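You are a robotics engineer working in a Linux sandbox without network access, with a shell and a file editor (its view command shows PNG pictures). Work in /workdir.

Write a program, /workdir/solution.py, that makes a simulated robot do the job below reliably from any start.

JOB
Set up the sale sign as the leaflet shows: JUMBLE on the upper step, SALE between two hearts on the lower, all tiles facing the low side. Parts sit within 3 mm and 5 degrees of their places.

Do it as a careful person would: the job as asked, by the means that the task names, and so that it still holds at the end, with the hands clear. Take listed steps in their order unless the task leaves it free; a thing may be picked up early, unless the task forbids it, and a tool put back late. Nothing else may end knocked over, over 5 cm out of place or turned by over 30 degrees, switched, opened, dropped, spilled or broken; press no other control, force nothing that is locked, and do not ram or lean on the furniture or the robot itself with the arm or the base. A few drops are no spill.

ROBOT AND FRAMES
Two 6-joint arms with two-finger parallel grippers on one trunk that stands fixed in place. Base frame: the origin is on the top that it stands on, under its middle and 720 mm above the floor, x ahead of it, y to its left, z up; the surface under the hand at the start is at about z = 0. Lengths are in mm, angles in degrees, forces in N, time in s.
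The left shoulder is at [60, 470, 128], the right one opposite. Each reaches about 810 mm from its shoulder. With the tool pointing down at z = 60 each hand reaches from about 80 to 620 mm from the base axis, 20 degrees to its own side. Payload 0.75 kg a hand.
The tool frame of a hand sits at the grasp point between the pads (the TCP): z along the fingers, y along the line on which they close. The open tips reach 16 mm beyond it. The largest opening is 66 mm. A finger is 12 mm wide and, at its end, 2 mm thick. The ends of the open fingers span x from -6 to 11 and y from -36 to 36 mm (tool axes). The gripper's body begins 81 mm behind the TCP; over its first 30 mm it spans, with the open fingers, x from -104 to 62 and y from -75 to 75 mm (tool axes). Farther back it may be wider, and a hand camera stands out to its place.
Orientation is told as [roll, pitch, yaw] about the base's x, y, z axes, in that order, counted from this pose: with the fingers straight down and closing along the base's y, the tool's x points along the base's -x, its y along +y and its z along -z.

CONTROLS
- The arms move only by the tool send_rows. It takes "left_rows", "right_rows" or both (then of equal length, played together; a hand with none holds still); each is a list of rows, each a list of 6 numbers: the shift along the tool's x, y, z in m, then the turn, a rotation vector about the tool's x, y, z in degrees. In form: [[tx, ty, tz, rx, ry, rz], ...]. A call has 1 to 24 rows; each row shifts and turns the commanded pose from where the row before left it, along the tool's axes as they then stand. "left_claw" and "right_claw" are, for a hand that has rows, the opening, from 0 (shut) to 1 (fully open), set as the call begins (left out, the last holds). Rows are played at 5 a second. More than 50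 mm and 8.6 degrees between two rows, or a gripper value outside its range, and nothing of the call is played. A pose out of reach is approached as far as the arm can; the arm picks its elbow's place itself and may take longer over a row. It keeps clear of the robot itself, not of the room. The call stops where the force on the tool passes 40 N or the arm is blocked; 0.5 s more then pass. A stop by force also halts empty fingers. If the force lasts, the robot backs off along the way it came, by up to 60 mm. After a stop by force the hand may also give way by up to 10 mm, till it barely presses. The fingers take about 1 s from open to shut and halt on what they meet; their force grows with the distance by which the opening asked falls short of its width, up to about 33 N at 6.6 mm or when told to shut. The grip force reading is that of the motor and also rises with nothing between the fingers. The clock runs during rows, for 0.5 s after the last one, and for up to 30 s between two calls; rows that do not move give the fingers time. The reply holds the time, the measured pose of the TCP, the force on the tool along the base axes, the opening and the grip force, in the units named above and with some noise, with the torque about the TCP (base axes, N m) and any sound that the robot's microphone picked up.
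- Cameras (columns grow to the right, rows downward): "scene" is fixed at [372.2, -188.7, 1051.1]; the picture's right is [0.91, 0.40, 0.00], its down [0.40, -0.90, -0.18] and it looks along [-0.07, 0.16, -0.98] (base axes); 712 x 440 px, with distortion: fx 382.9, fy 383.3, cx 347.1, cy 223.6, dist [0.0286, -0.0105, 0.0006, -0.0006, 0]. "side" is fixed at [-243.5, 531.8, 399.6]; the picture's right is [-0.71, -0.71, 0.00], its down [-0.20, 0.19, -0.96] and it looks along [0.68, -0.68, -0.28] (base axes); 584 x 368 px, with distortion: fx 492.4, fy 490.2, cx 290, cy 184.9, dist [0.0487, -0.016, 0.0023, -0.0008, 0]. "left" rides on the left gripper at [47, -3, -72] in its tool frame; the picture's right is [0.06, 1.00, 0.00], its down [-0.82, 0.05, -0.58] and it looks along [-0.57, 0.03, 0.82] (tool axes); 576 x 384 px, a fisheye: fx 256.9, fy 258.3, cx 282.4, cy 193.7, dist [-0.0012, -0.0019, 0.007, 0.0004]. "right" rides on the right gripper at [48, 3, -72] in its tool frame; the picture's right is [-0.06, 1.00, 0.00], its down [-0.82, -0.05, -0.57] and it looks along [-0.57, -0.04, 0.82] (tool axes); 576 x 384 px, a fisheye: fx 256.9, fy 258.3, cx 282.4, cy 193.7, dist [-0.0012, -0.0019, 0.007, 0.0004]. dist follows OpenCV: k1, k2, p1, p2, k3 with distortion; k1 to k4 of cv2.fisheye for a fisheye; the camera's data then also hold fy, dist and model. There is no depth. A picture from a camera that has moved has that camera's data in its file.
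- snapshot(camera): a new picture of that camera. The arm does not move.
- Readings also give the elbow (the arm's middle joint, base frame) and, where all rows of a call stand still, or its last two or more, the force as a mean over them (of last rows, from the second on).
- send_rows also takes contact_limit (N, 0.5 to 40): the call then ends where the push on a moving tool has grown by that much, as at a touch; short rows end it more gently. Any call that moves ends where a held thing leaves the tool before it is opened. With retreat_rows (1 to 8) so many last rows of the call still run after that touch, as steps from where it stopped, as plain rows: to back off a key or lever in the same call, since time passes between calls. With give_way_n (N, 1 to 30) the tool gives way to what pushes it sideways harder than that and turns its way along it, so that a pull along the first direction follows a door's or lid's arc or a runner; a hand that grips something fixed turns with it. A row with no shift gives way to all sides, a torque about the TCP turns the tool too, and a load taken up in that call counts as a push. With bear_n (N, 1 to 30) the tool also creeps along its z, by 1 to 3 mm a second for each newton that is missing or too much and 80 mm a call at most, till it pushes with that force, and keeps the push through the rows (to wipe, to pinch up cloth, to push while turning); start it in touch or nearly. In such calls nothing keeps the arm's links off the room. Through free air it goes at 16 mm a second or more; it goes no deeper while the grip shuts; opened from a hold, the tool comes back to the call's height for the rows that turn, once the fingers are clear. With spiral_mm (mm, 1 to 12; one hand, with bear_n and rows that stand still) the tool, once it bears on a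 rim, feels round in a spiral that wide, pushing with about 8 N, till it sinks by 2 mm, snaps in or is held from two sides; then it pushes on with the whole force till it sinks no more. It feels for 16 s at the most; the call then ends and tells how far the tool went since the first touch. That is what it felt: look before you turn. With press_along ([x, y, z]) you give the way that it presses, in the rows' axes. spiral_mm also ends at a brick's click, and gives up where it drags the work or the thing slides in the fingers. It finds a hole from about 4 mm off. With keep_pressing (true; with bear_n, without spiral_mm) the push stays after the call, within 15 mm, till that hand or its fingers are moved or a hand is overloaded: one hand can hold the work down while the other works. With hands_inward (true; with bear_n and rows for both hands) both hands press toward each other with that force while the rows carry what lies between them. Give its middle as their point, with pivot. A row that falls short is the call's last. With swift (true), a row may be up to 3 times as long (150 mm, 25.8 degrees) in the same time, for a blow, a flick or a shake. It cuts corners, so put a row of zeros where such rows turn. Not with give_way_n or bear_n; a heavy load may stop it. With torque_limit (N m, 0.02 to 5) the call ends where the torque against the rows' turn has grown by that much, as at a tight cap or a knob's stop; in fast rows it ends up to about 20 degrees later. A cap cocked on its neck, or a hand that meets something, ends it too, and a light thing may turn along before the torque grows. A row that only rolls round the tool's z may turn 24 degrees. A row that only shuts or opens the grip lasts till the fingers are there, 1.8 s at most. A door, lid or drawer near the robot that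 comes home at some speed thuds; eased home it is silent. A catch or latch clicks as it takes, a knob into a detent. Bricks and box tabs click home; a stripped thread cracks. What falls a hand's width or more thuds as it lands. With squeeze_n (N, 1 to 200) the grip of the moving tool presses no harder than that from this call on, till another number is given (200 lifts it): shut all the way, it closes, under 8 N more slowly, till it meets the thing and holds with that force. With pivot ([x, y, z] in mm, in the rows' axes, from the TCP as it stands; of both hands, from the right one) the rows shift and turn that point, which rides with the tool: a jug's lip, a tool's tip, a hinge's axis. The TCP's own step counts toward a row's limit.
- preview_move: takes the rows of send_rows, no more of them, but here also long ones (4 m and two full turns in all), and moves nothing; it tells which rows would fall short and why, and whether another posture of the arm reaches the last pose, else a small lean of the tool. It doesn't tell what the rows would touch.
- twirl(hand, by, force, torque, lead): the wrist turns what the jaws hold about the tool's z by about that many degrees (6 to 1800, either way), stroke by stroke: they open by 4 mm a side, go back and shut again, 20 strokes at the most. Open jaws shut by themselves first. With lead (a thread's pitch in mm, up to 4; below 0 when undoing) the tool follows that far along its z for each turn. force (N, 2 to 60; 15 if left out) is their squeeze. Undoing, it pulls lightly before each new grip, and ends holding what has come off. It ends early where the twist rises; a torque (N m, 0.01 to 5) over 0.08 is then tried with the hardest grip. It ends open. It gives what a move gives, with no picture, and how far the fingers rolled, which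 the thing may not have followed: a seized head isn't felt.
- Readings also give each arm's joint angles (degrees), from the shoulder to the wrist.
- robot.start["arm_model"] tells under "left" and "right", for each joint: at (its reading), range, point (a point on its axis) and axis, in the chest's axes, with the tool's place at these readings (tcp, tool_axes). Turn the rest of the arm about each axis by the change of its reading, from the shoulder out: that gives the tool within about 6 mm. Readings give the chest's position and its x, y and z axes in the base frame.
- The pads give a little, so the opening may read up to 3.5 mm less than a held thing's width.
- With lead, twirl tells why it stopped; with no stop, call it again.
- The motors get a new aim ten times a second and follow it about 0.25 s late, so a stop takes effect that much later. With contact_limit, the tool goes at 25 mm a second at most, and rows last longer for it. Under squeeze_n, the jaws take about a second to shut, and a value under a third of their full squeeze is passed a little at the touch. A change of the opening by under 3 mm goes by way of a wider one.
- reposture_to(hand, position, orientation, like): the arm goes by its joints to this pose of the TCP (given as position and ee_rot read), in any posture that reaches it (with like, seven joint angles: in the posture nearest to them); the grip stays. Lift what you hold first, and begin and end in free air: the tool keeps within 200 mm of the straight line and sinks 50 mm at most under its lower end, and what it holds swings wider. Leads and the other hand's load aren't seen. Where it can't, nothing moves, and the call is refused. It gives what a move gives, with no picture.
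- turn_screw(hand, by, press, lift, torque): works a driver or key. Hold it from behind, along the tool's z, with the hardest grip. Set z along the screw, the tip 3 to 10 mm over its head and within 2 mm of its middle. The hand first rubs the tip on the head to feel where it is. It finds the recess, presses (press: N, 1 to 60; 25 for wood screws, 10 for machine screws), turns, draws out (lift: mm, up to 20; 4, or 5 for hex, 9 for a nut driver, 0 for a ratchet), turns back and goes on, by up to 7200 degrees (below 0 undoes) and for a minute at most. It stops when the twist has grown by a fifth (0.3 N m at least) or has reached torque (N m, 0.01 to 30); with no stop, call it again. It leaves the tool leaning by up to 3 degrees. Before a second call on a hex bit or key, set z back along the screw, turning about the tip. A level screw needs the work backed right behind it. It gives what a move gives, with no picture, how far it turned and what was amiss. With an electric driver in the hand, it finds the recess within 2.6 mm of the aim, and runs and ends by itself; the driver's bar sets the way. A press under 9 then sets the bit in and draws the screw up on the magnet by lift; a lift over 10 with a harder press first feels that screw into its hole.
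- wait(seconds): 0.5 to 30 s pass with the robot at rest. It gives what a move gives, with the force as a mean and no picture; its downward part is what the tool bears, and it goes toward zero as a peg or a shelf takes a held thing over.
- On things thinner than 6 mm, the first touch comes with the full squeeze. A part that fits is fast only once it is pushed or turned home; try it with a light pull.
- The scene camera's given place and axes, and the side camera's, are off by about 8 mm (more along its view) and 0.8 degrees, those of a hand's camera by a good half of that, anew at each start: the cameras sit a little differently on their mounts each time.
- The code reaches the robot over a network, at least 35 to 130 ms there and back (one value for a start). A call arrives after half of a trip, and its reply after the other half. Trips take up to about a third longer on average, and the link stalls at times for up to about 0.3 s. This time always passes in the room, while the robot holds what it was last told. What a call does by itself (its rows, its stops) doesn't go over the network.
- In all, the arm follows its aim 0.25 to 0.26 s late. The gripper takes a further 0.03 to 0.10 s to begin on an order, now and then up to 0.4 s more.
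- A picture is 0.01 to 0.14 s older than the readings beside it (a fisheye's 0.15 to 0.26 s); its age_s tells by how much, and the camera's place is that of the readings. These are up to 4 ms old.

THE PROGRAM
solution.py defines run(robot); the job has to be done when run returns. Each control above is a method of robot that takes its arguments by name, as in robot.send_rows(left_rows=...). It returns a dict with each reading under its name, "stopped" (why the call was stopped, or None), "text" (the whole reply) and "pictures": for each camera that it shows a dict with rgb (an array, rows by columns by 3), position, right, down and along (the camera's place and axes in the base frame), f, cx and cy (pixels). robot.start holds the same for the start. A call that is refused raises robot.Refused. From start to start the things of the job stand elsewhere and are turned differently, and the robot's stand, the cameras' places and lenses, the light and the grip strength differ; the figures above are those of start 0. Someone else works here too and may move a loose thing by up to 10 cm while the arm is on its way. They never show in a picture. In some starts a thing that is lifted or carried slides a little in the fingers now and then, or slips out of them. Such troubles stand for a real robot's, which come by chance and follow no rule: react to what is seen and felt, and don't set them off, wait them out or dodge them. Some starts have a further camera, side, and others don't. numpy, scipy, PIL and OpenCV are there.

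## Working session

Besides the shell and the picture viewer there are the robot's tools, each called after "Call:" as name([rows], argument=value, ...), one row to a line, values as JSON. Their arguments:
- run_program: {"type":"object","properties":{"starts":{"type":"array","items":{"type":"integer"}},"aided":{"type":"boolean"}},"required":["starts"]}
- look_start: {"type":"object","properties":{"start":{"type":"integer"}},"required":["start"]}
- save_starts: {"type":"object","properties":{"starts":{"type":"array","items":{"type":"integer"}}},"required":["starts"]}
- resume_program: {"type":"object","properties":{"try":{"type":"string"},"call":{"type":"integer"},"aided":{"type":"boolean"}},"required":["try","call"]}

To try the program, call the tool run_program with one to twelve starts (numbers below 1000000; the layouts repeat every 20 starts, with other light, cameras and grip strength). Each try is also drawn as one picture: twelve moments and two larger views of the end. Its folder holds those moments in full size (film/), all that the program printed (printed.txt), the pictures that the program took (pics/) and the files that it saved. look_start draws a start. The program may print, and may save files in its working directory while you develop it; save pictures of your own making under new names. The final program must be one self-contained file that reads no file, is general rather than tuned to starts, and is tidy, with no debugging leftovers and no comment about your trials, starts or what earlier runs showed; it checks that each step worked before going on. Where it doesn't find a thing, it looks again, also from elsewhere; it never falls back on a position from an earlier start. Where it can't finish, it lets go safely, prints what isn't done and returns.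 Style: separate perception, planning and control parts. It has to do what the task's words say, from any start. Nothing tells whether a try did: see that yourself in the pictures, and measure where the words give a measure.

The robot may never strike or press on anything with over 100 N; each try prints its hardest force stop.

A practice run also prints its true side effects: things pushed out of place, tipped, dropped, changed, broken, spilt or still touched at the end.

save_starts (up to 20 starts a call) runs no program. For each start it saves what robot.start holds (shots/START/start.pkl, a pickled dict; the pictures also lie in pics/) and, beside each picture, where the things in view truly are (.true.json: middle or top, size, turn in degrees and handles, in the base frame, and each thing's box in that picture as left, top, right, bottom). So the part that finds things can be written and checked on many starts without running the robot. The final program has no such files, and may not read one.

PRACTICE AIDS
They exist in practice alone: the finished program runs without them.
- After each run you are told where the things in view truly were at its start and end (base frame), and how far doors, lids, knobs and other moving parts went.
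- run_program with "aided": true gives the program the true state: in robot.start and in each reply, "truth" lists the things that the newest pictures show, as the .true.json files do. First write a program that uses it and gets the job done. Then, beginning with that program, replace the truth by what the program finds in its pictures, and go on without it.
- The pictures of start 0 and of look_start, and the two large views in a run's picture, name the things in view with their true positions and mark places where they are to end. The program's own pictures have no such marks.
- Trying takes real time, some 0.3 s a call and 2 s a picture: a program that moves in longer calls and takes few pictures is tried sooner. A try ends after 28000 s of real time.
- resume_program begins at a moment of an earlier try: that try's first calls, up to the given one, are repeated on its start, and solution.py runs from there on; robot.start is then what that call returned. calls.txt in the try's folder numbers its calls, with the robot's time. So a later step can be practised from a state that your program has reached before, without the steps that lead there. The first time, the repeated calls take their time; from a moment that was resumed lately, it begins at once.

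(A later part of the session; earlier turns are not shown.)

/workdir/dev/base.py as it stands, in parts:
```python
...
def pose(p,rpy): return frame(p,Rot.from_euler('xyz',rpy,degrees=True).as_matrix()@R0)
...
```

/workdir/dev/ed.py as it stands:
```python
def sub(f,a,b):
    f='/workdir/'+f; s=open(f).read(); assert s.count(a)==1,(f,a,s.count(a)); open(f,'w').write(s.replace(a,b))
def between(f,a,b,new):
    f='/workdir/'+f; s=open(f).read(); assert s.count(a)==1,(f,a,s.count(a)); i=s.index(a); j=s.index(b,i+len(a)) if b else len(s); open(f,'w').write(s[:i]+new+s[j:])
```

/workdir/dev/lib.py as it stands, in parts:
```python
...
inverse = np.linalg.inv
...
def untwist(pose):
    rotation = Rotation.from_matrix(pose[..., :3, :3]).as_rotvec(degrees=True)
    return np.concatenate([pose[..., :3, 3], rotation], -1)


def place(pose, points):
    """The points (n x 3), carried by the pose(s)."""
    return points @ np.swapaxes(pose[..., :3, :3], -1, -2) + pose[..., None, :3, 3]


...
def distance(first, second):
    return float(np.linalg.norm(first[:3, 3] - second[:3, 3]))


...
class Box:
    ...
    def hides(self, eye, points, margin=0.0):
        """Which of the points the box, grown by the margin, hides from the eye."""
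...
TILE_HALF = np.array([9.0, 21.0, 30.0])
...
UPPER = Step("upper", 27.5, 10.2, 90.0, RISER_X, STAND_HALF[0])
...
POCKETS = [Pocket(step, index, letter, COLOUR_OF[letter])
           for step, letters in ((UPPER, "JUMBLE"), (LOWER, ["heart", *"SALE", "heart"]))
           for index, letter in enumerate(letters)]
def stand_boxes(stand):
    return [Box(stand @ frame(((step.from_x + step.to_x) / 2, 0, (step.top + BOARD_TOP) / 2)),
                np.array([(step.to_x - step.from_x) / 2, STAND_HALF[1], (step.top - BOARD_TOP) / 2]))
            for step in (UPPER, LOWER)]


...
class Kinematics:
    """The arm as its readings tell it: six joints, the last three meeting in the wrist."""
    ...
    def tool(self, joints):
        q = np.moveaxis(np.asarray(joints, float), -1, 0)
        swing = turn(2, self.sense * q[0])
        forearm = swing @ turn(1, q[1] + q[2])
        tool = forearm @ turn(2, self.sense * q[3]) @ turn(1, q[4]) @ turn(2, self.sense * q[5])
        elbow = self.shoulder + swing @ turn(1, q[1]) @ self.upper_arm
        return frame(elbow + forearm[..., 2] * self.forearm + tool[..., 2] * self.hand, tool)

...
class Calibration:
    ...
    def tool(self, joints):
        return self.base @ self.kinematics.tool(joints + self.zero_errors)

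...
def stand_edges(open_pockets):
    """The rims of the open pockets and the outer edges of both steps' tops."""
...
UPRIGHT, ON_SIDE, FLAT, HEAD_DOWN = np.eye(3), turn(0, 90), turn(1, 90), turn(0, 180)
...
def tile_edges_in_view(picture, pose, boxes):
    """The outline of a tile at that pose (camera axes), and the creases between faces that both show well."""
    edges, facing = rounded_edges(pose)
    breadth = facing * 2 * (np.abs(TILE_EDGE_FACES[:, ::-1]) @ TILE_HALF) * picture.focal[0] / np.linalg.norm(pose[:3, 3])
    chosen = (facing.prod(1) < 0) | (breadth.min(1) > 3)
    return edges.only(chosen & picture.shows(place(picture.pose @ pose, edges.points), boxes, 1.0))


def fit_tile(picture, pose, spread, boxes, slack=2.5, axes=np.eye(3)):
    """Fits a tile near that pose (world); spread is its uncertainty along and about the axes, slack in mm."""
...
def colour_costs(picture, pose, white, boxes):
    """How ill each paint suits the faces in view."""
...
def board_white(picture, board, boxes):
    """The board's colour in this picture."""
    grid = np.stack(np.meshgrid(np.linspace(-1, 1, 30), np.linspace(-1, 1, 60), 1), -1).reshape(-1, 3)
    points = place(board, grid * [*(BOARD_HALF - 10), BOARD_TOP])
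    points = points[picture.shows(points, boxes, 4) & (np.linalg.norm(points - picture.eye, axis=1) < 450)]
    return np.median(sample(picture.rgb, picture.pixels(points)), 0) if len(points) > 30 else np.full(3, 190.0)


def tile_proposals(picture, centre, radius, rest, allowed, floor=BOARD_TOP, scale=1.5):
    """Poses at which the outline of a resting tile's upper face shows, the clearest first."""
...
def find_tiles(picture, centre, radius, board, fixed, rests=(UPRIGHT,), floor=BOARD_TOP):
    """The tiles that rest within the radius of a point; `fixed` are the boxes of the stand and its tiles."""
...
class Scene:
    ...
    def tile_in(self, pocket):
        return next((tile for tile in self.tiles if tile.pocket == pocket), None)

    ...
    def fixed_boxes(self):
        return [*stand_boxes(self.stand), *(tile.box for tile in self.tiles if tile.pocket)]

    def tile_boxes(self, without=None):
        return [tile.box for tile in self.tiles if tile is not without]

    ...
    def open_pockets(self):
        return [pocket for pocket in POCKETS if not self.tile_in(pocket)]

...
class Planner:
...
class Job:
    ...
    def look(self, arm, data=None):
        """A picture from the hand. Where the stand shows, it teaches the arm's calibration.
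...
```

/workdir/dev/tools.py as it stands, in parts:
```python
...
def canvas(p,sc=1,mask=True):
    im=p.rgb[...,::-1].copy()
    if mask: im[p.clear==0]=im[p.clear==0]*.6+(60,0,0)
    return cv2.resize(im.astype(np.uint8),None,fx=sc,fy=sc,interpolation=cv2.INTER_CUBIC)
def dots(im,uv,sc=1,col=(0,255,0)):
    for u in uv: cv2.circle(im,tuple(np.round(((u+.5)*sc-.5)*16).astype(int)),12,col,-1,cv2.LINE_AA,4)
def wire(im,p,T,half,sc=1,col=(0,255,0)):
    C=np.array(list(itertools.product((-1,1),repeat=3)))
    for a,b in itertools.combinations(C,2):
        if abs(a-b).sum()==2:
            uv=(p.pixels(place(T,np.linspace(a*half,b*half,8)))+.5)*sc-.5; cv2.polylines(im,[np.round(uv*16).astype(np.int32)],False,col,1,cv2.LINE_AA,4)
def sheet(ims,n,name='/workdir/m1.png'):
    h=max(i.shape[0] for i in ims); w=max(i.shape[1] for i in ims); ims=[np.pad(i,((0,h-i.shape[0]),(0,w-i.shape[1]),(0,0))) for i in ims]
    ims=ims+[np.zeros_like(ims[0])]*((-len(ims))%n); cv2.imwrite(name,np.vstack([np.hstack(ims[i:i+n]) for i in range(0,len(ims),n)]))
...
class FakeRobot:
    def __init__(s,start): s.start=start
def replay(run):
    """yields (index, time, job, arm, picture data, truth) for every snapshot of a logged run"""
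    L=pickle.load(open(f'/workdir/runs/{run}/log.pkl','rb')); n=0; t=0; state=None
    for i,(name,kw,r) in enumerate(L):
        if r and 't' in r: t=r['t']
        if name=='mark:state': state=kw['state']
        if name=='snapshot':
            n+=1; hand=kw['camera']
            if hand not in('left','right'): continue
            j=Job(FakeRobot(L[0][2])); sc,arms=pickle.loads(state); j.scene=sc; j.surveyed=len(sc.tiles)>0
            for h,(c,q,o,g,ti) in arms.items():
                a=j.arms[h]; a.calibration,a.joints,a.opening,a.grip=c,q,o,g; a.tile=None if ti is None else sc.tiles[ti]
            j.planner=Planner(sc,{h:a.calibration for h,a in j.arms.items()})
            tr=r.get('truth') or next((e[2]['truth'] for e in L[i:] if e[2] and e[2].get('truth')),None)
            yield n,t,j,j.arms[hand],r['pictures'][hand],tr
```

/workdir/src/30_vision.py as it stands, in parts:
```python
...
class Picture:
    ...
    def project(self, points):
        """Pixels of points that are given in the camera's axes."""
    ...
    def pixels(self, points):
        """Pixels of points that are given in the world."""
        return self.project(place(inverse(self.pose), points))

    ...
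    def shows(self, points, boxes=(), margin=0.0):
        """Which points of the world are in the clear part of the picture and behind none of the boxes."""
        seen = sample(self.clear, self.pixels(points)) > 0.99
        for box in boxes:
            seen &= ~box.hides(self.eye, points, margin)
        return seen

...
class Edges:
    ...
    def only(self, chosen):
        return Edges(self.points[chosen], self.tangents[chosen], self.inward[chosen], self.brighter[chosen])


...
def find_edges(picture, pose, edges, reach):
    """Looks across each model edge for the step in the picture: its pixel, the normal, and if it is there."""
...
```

```bash
cd /workdir/dev && grep -l "sits M False" ../runs/008*/out.txt; grep -l "sits B False" ../runs/008*/out.txt; cat > v.py <<'EOF'
"""v.py run:t run:t ... : shows the pictures nearest those times with the scene's tiles"""
from tools import *
ims=[]
for a in sys.argv[1:]:
    run,ts=a.split(':')
    for t in ts.split(','):
        n,tt,j,arm,d,tr=at(run,float(t)); p=j.look(arm,d); im=canvas(p,1.3,False)
        for x in j.scene.tiles:
            if x is not arm.tile and distance(x.pose,p.pose)<400: wire(im,p,x.pose,TILE_HALF,1.3)
        P=place(j.scene.stand,stand_edges([k for k in POCKETS if not j.scene.tile_in(k)]).points[::2]); dots(im,p.pixels(P[p.shows(P)]),1.3,(255,255,0))
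        cv2.putText(im,f'{run} {tt:.0f} {arm.hand} {p.last_fit.matched}/{p.last_fit.tried}',(5,20),0,.6,(0,255,255),2); ims.append(im[:440,40:-40])
sheet(ims,min(3,len(ims)))
EOF
python - <<'EOF'
from ed import *
between('dev/tools.py','def replay(run)',None,'''_L={}
def load(run):
    if run not in _L: _L.clear(); _L[run]=pickle.load(open(f'/workdir/runs/{run}/log.pkl','rb'))
    return _L[run]
def replay(run,only=None):
    """yields (index, time, job, arm, picture data, truth) for every snapshot of a logged run"""
    L=load(run); n=0; t=0; state=None
    for i,(name,kw,r) in enumerate(L):
        if r and 't' in r: t=r['t']
        if name=='mark:state': state=kw['state']
        if name=='snapshot':
            n+=1; hand=kw['camera']
            if hand not in('left','right') or (only and not only(n,t)): continue
            j=Job(FakeRobot(L[0][2])); sc,arms=pickle.loads(state); j.scene=sc; j.surveyed=len(sc.tiles)>0
            for h,(c,q,o,g,ti) in arms.items():
                a=j.arms[h]; a.calibration,a.joints,a.opening,a.grip=c,q,o,g; a.tile=None if ti is None else sc.tiles[ti]
            j.planner=Planner(sc,{h:a.calibration for h,a in j.arms.items()})
            tr=r.get('truth') or next((e[2]['truth'] for e in L[i:] if e[2] and e[2].get('truth')),None)
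            yield n,t,j,j.arms[hand],r['pictures'][hand],tr
def at(run,t):
    """the last snapshot at or before that time"""
    return list(replay(run,lambda n,tt: t-25<tt<=t+.6))[-1]
''')
EOF
python v.py 008_start0:63,313,832,955,776 008_start11:780
```

```text
../runs/008_start0/out.txt
../runs/008_start1/out.txt
```

View /workdir/m1.png

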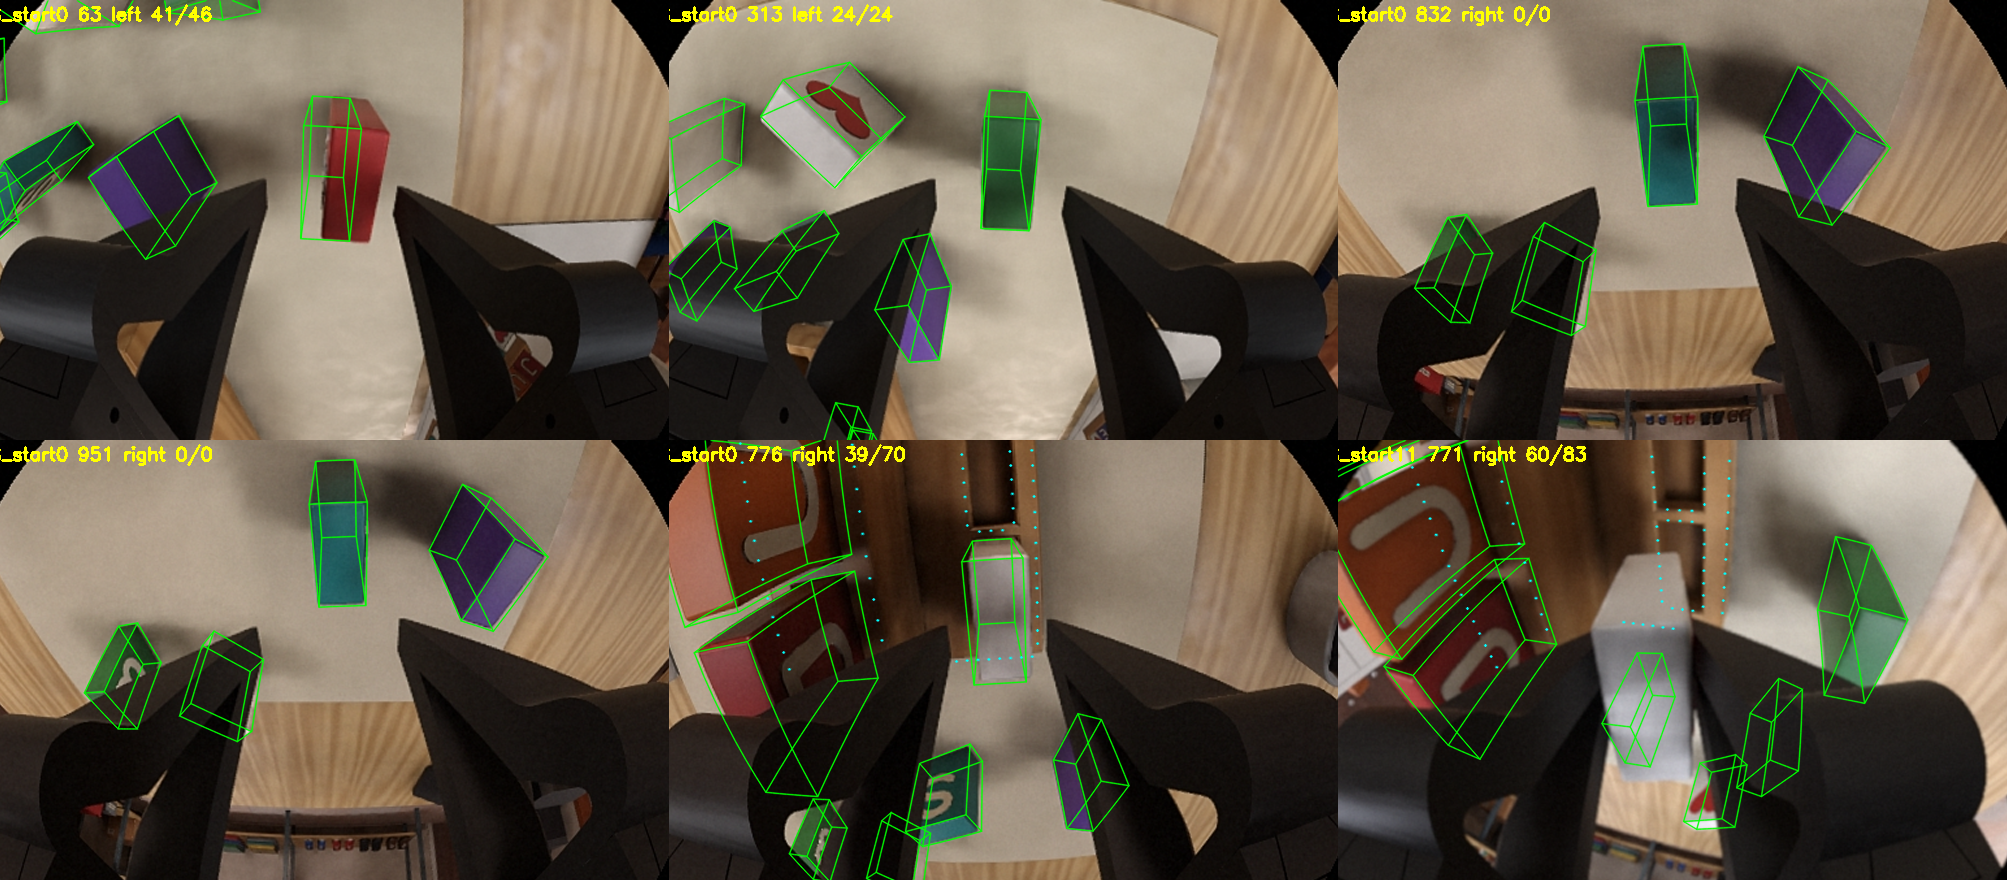

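```bash
cd /workdir/dev && cat > t1.py <<'EOF'
from tools import *
for run,t in (('008_start0',63),('008_start0',313),('008_start0',832)):
    n,tt,j,arm,d,tr=at(run,t); p=j.look(arm,d); sc=j.scene
    tile=min(sc.tiles,key=lambda x:distance(x.pose,arm.tool)); c=tile.pose[:3,3]; fixed=sc.fixed_boxes(); white=board_white(p,sc.board,fixed)
    print(run,tt,tile.colour,c,'white',white,'trust',tile.trust)
    P=tile_proposals(p,c,110,UPRIGHT,lambda x:np.ones(len(x),bool))
    for i,q in [(-1,tile.pose)]+[(i,q) for i,q in enumerate(P) if distance(q,tile.pose)<13][:3]:
            f=fit_tile(p,q,(8,8,2,.4,.4,12),fixed); whole=len(tile_edges_in_view(p,inverse(p.pose)@f.pose,()).points)
            cc=colour_costs(p,f.pose,white,fixed)
            print(i,q[:3,3],f.matched,f.tried,whole,untwist(inverse(tile.pose)@f.pose),cc and {k:round(float(v),2) for k,v in sorted(cc.items(),key=lambda e:e[1])[:3]})
    S=find_tiles(p,c,110,sc.board,fixed); print([(s.colour,s.pose[:3,3],round(s.quality,2)) for s in S])
    print([(x.colour,x.pose[:3,3],round(x.trust,2)) for x in sc.tiles if distance(x.pose,tile.pose)<100])
EOF
python t1.py; grep -n -B3 -A3 "did not get round" ../runs/008_start0/out.txt | cut -c1-120; python - <<'EOF'
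from tools import *
L=load('008_start0'); K=Kinematics(L[0][2],'right')
for n,kw,r in L:
    if n=='send_rows' and 950<r['t']<957: print(r['t'],r['right_position'],r['right_ee_rot'],r['right_joint angles'],len(kw['right_rows']),r['text'][:200])
EOF
```

```text
008_start0 62.6 red [473.71 105.13  40.73] white [164.79 151.92 132.29] trust 0.9131292689096889
-1 [473.71 105.13  40.73] 23 71 71 [-0.17  0.6   1.7   0.05  0.01  0.43] {'red': 1.66, 'brown': 2.7, 'orange': 3.21}
0 [481.21 105.13  42.  ] 72 82 82 [  8.03   0.96   2.66   0.05  -0.46 177.76] {'red': 1.86, 'brown': 3.16, 'orange': 3.32}
1 [482.71 114.13  42.  ] 24 71 71 [ 7.23 11.04  2.4   0.25 -0.14  6.07] {'red': 1.06, 'orange': 3.35, 'brown': 3.72}
[('purple', array([396.45, 106.15,  42.98]), 0.88)]
[('red', array([473.71, 105.13,  40.73]), 0.91), ('green', array([438.5 , 192.09,  41.37]), 0.84), ('purple', array([396.86, 105.2 ,  42.66]), 1.0)]
008_start0 313.1 green [438.5  192.09  41.37] white [183.4  169.99 150.5 ] trust 0.8411635061120354
-1 [438.5  192.09  41.37] 57 71 71 [ 0.21  0.48  1.63 -0.14 -0.1   0.77] {'green': 2.1, 'teal': 3.83, 'board': 3.94}
0 [438.5  193.59  42.  ] 59 71 71 [ 0.26  0.55  1.79 -0.21 -0.22  0.83] {'green': 2.09, 'teal': 3.83, 'board': 3.95}
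2 [438.5  201.09  42.  ] 39 71 71 [ 0.29  9.08  1.48 -0.16 -0.44  0.11] {'green': 1.82, 'teal': 4.02, 'grey': 4.31}
[('white', array([365.46, 205.43,  42.57]), 0.83)]
[('white', array([365.23, 206.17,  41.  ]), 1.0), ('green', array([438.5 , 192.09,  41.37]), 0.84), ('purple', array([396.64, 105.8 ,  42.64]), 1.0)]
008_start0 832.0 teal [291.81  98.54  42.  ] white [170.3  154.29 135.34] trust 1.0
-1 [291.81  98.54  42.  ] 61 71 71 [ 0.41  0.25  0.57  0.14 -0.2   0.11] {'teal': 1.99, 'green': 3.15, 'grey': 3.62}
0 [291.81  98.54  42.  ] 61 71 71 [ 0.41  0.25  0.58  0.14 -0.2   0.11] {'teal': 1.99, 'green': 3.15, 'grey': 3.62}
[('purple', array([226.46, 107.61,  39.54]), 0.63)]
[('teal', array([291.81,  98.54,  42.  ]), 1.0), ('purple', array([226.89, 108.53,  42.78]), 1.0)]
158-  911 search teal [291.6   98.57  42.43]
159-  928   lacking []
160-  933 read_face teal 2.6 2.2
161:  955 PRINT S in pocket 2 of the lower step: the fingers did not get round the tile
162-  964 take right teal False w18/39.7 moved 0.0 -0.0 -0.0 at 292.0 98.6 42.4 off 
163-  964 search teal [292.01  98.6   42.44]
164-  980   lacking []
952.1 [294.2, 96.6, 111.5] [-1.6, -14.8, 91.4] [66.0, 49.0, 0.0, 36.3, 4.9, 80.7, -25.5] 1 t: 952.1
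left_position: [303.7, 469.1, 229.4]
left_ee_rot: [-3.3, -1.6, -0.5]
left_contact_force: [4.7, 0.5, -0.6]
left_wrist_torque: [0.08, -0.1, 0.02]
left_width: 65.8
left_grasp_force: 0.0
left_joi
953.1 [289.7, 96.0, 105.4] [-0.3, -14.5, 91.1] [66.0, 49.0, 0.0, 37.4, 5.9, 80.4, -25.4] 1 t: 953.1
left_position: [303.6, 469.1, 229.4]
left_ee_rot: [-3.3, -1.6, -0.5]
left_contact_force: [4.6, -0.2, -1.6]
left_wrist_torque: [0.06, -0.14, 0.03]
left_width: 65.8
left_grasp_force: 0.0
left_j
954.7 [288.9, 95.9, 65.5] [-0.6, -14.6, 91.8] [66.1, 48.8, 0.0, 45.5, 6.0, 72.4, -26.8] 5 t: 954.7
left_position: [303.5, 469.1, 229.5]
left_ee_rot: [-3.3, -1.6, -0.5]
left_contact_force: [4.1, -0.6, -1.1]
left_wrist_torque: [0.03, -0.1, 0.05]
left_width: 65.8
left_grasp_force: 0.1
left_jo
```

```bash
cd /workdir/dev && grep -B4 -A6 "sits B False" ../runs/008_start1/out.txt | cut -c1-120; grep -B4 -A6 "sits M False" ../runs/008_start0/out.txt | cut -c1-120; grep -n "seek_stand" -B2 ../runs/008_start4/out.txt | head -8| cut -c1-120; python v.py 008_start1:780,1353,1357 008_start0:1394 008_start4:2400,2420
```

```text
  771   held -0.0 0.1 0.0 stand 165/191 -1.5 -0.9 0.3 local 0.0 0.1 0.2
  773   corner 2.0 5.7 5.6
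  775   corner 0.5 1.0 -5.8
  776   corner 0.1 1.2 -13.5
  780   sits B False 51/64 0.2 0.6 11.1 2.8 0.7 -0.5 glyph 0.0 0.0 stand 207/229
  788 take right green True w18/16.9 moved -0.1 -0.7 -0.5 at 351.7 -141.3 116.5 off -0.0 1.7 -0.1
  794   held 1.1 -9.5 -2.4 stand 186/203 -1.7 -1.2 0.2 local 0.2 -0.0 -0.4
  799   held 0.6 -0.2 -0.8 stand 174/197 -1.7 -1.1 0.3 local -0.0 0.1 0.1
  801   corner 4.2 3.6 7.0
  803   corner 0.5 0.3 -5.8
  804   corner 0.4 0.3 -13.0
 1378   sits heart True 48/51 1.0 0.9 -1.0 0.3 1.4 0.8 glyph 1.7 0.0 stand 63/86
 1378   sits U True 50/51 -0.0 -0.0 0.5 0.0 1.3 -0.1 glyph 2.0 0.0 stand 63/86
 1378   sits J True 50/51 -0.1 -0.2 0.8 0.1 0.7 -0.2 glyph 2.0 0.0 stand 63/86
 1378   sits S True 46/51 0.3 0.3 -1.4 0.8 4.0 0.2 glyph 1.8 0.0 stand 63/86
 1394   sits M False 47/64 -1.3 1.3 9.2 -1.7 2.1 -1.6 glyph 2.0 -0.2 stand 103/112
 1394   sits A True 48/51 1.1 1.7 -1.5 0.4 1.7 0.7 glyph 1.6 0.0 stand 103/112
 1394   sits L True 50/51 0.2 0.3 -2.3 1.1 4.1 1.0 glyph 1.7 0.0 stand 103/112
 1397   sits heart True 51/51 -0.3 -0.0 -0.8 0.2 2.2 0.5 glyph 1.7 0.0 stand 98/113
 1397   sits E True 48/51 -0.0 0.6 0.7 0.3 1.6 0.1 glyph 2.0 0.0 stand 98/113
 1397   sits E True 49/51 0.5 1.0 -1.9 -0.0 3.5 0.4 glyph 1.7 0.0 stand 98/113
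 1397   sits L True 50/51 -0.3 0.5 0.8 -0.1 1.2 -0.4 glyph 2.0 0.0 stand 98/113
446- 2398 search white [260.38  11.54  41.66]
447- 2402   lacking []
448: 2402 seek_stand
449- 2453 PRINT heart in pocket 6 of the lower step: the stand is not to be seen
450: 2456 seek_stand
451- 2512 PRINT heart in pocket 6 of the lower step: the stand is not to be seen
452: 2514 seek_stand
453- 2570 PRINT heart in pocket 6 of the lower step: the stand is not to be seen
```

View /workdir/m1.png

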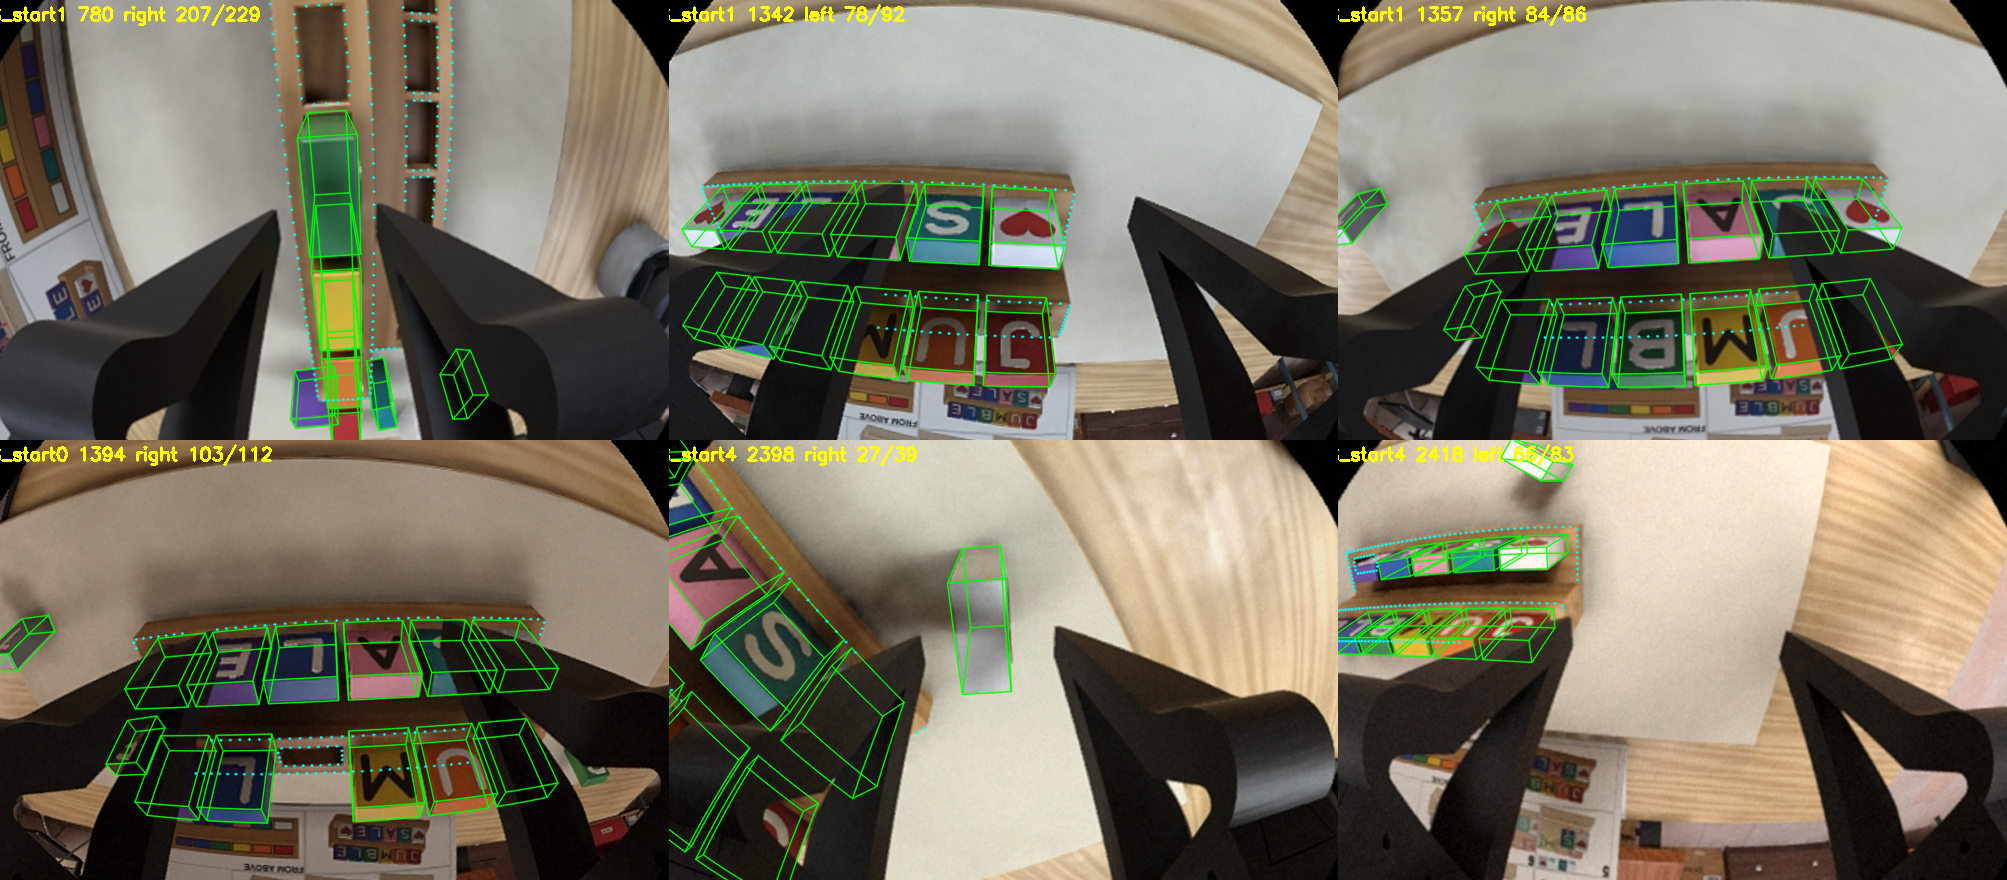

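```bash
cd /workdir/dev && for s in 1 4 2; do grep "held" ../runs/008_start$s/out.txt | awk '{printf "%s:%s ",$1,$7}' | tr ' ' '\n' | awk -F'[:/]' '$2/($3+.01)<0.7' | tr '\n' ' '; echo; echo; done; cat > t2.py <<'EOF'
from tools import *
ims=[]
for a in sys.argv[1:]:
    run,ts=a.split(':')
    for t in ts.split(','):
        n,tt,j,arm,d,tr=at(run,float(t)); sc=j.scene; p=j.look(arm,d); f=p.last_fit; p.rgb=p.rgb; im=canvas(p,1.7,False); im=(255*(im/255)**.7).astype(np.uint8)
        held=[] if arm.tile is None else [Box(arm.tool@inverse(arm.grip.pose),TILE_HALF+2)]
        ed=stand_edges(sc.open_pockets()); W=place(p.pose@f.pose,ed.points)
        ok=p.shows(W,sc.tile_boxes(arm.tile)+held,1.5)&~(stand_boxes(p.pose@f.pose)[0].hides(p.eye,W,1.5)&(ed.points[:,2]<UPPER.top)); ed=ed.only(ok)
        uv,nn,ff=find_edges(p,f.pose,ed,2); P=p.project(place(f.pose,ed.points)); ff&=abs(((P-uv)*nn).sum(1))<.9
        dots(im,P[ff],1.7); dots(im,P[~ff],1.7,(0,0,255)); cv2.putText(im,f'{run} {tt:.0f} {f.matched}/{f.tried}',(200,20),0,.6,(0,255,255),2); ims.append(im[:480,120:-200])
sheet(ims,min(3,len(ims)))
EOF
python t2.py 008_start4:2074,2060,2198,2402 008_start1:1000,1100
```

```text
222:18/26 998:61/91 1271:42/76 1319:59/100 

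604:2/7 1101:0/0 1482:60/87 1552:59/88 1563:54/87 1666:34/64 1696:51/90 1718:59/91 1730:63/90 1833:55/89 1844:56/89 1855:58/87 1866:57/91 1906:57/88 1917:56/89 1929:53/89 1940:62/90 1980:60/92 1991:64/94 2002:63/92 2014:62/91 2054:62/92 2065:54/92 2149:61/90 2279:61/97 2292:62/96 2971:52/84 2975:75/116 

464:36/61 542:43/69 707:41/65 1146:0/0 1179:0/0 1202:0/1 1224:0/0 1246:0/0 1268:0/0 1290:0/0 1313:0/3 1336:0/0 1357:0/0 1379:0/0 1401:0/0 1424:0/0 1446:0/0 1467:0/0 1490:0/0 1609:62/91 2004:67/113 2017:68/119 2066:37/55 2155:38/57 
```

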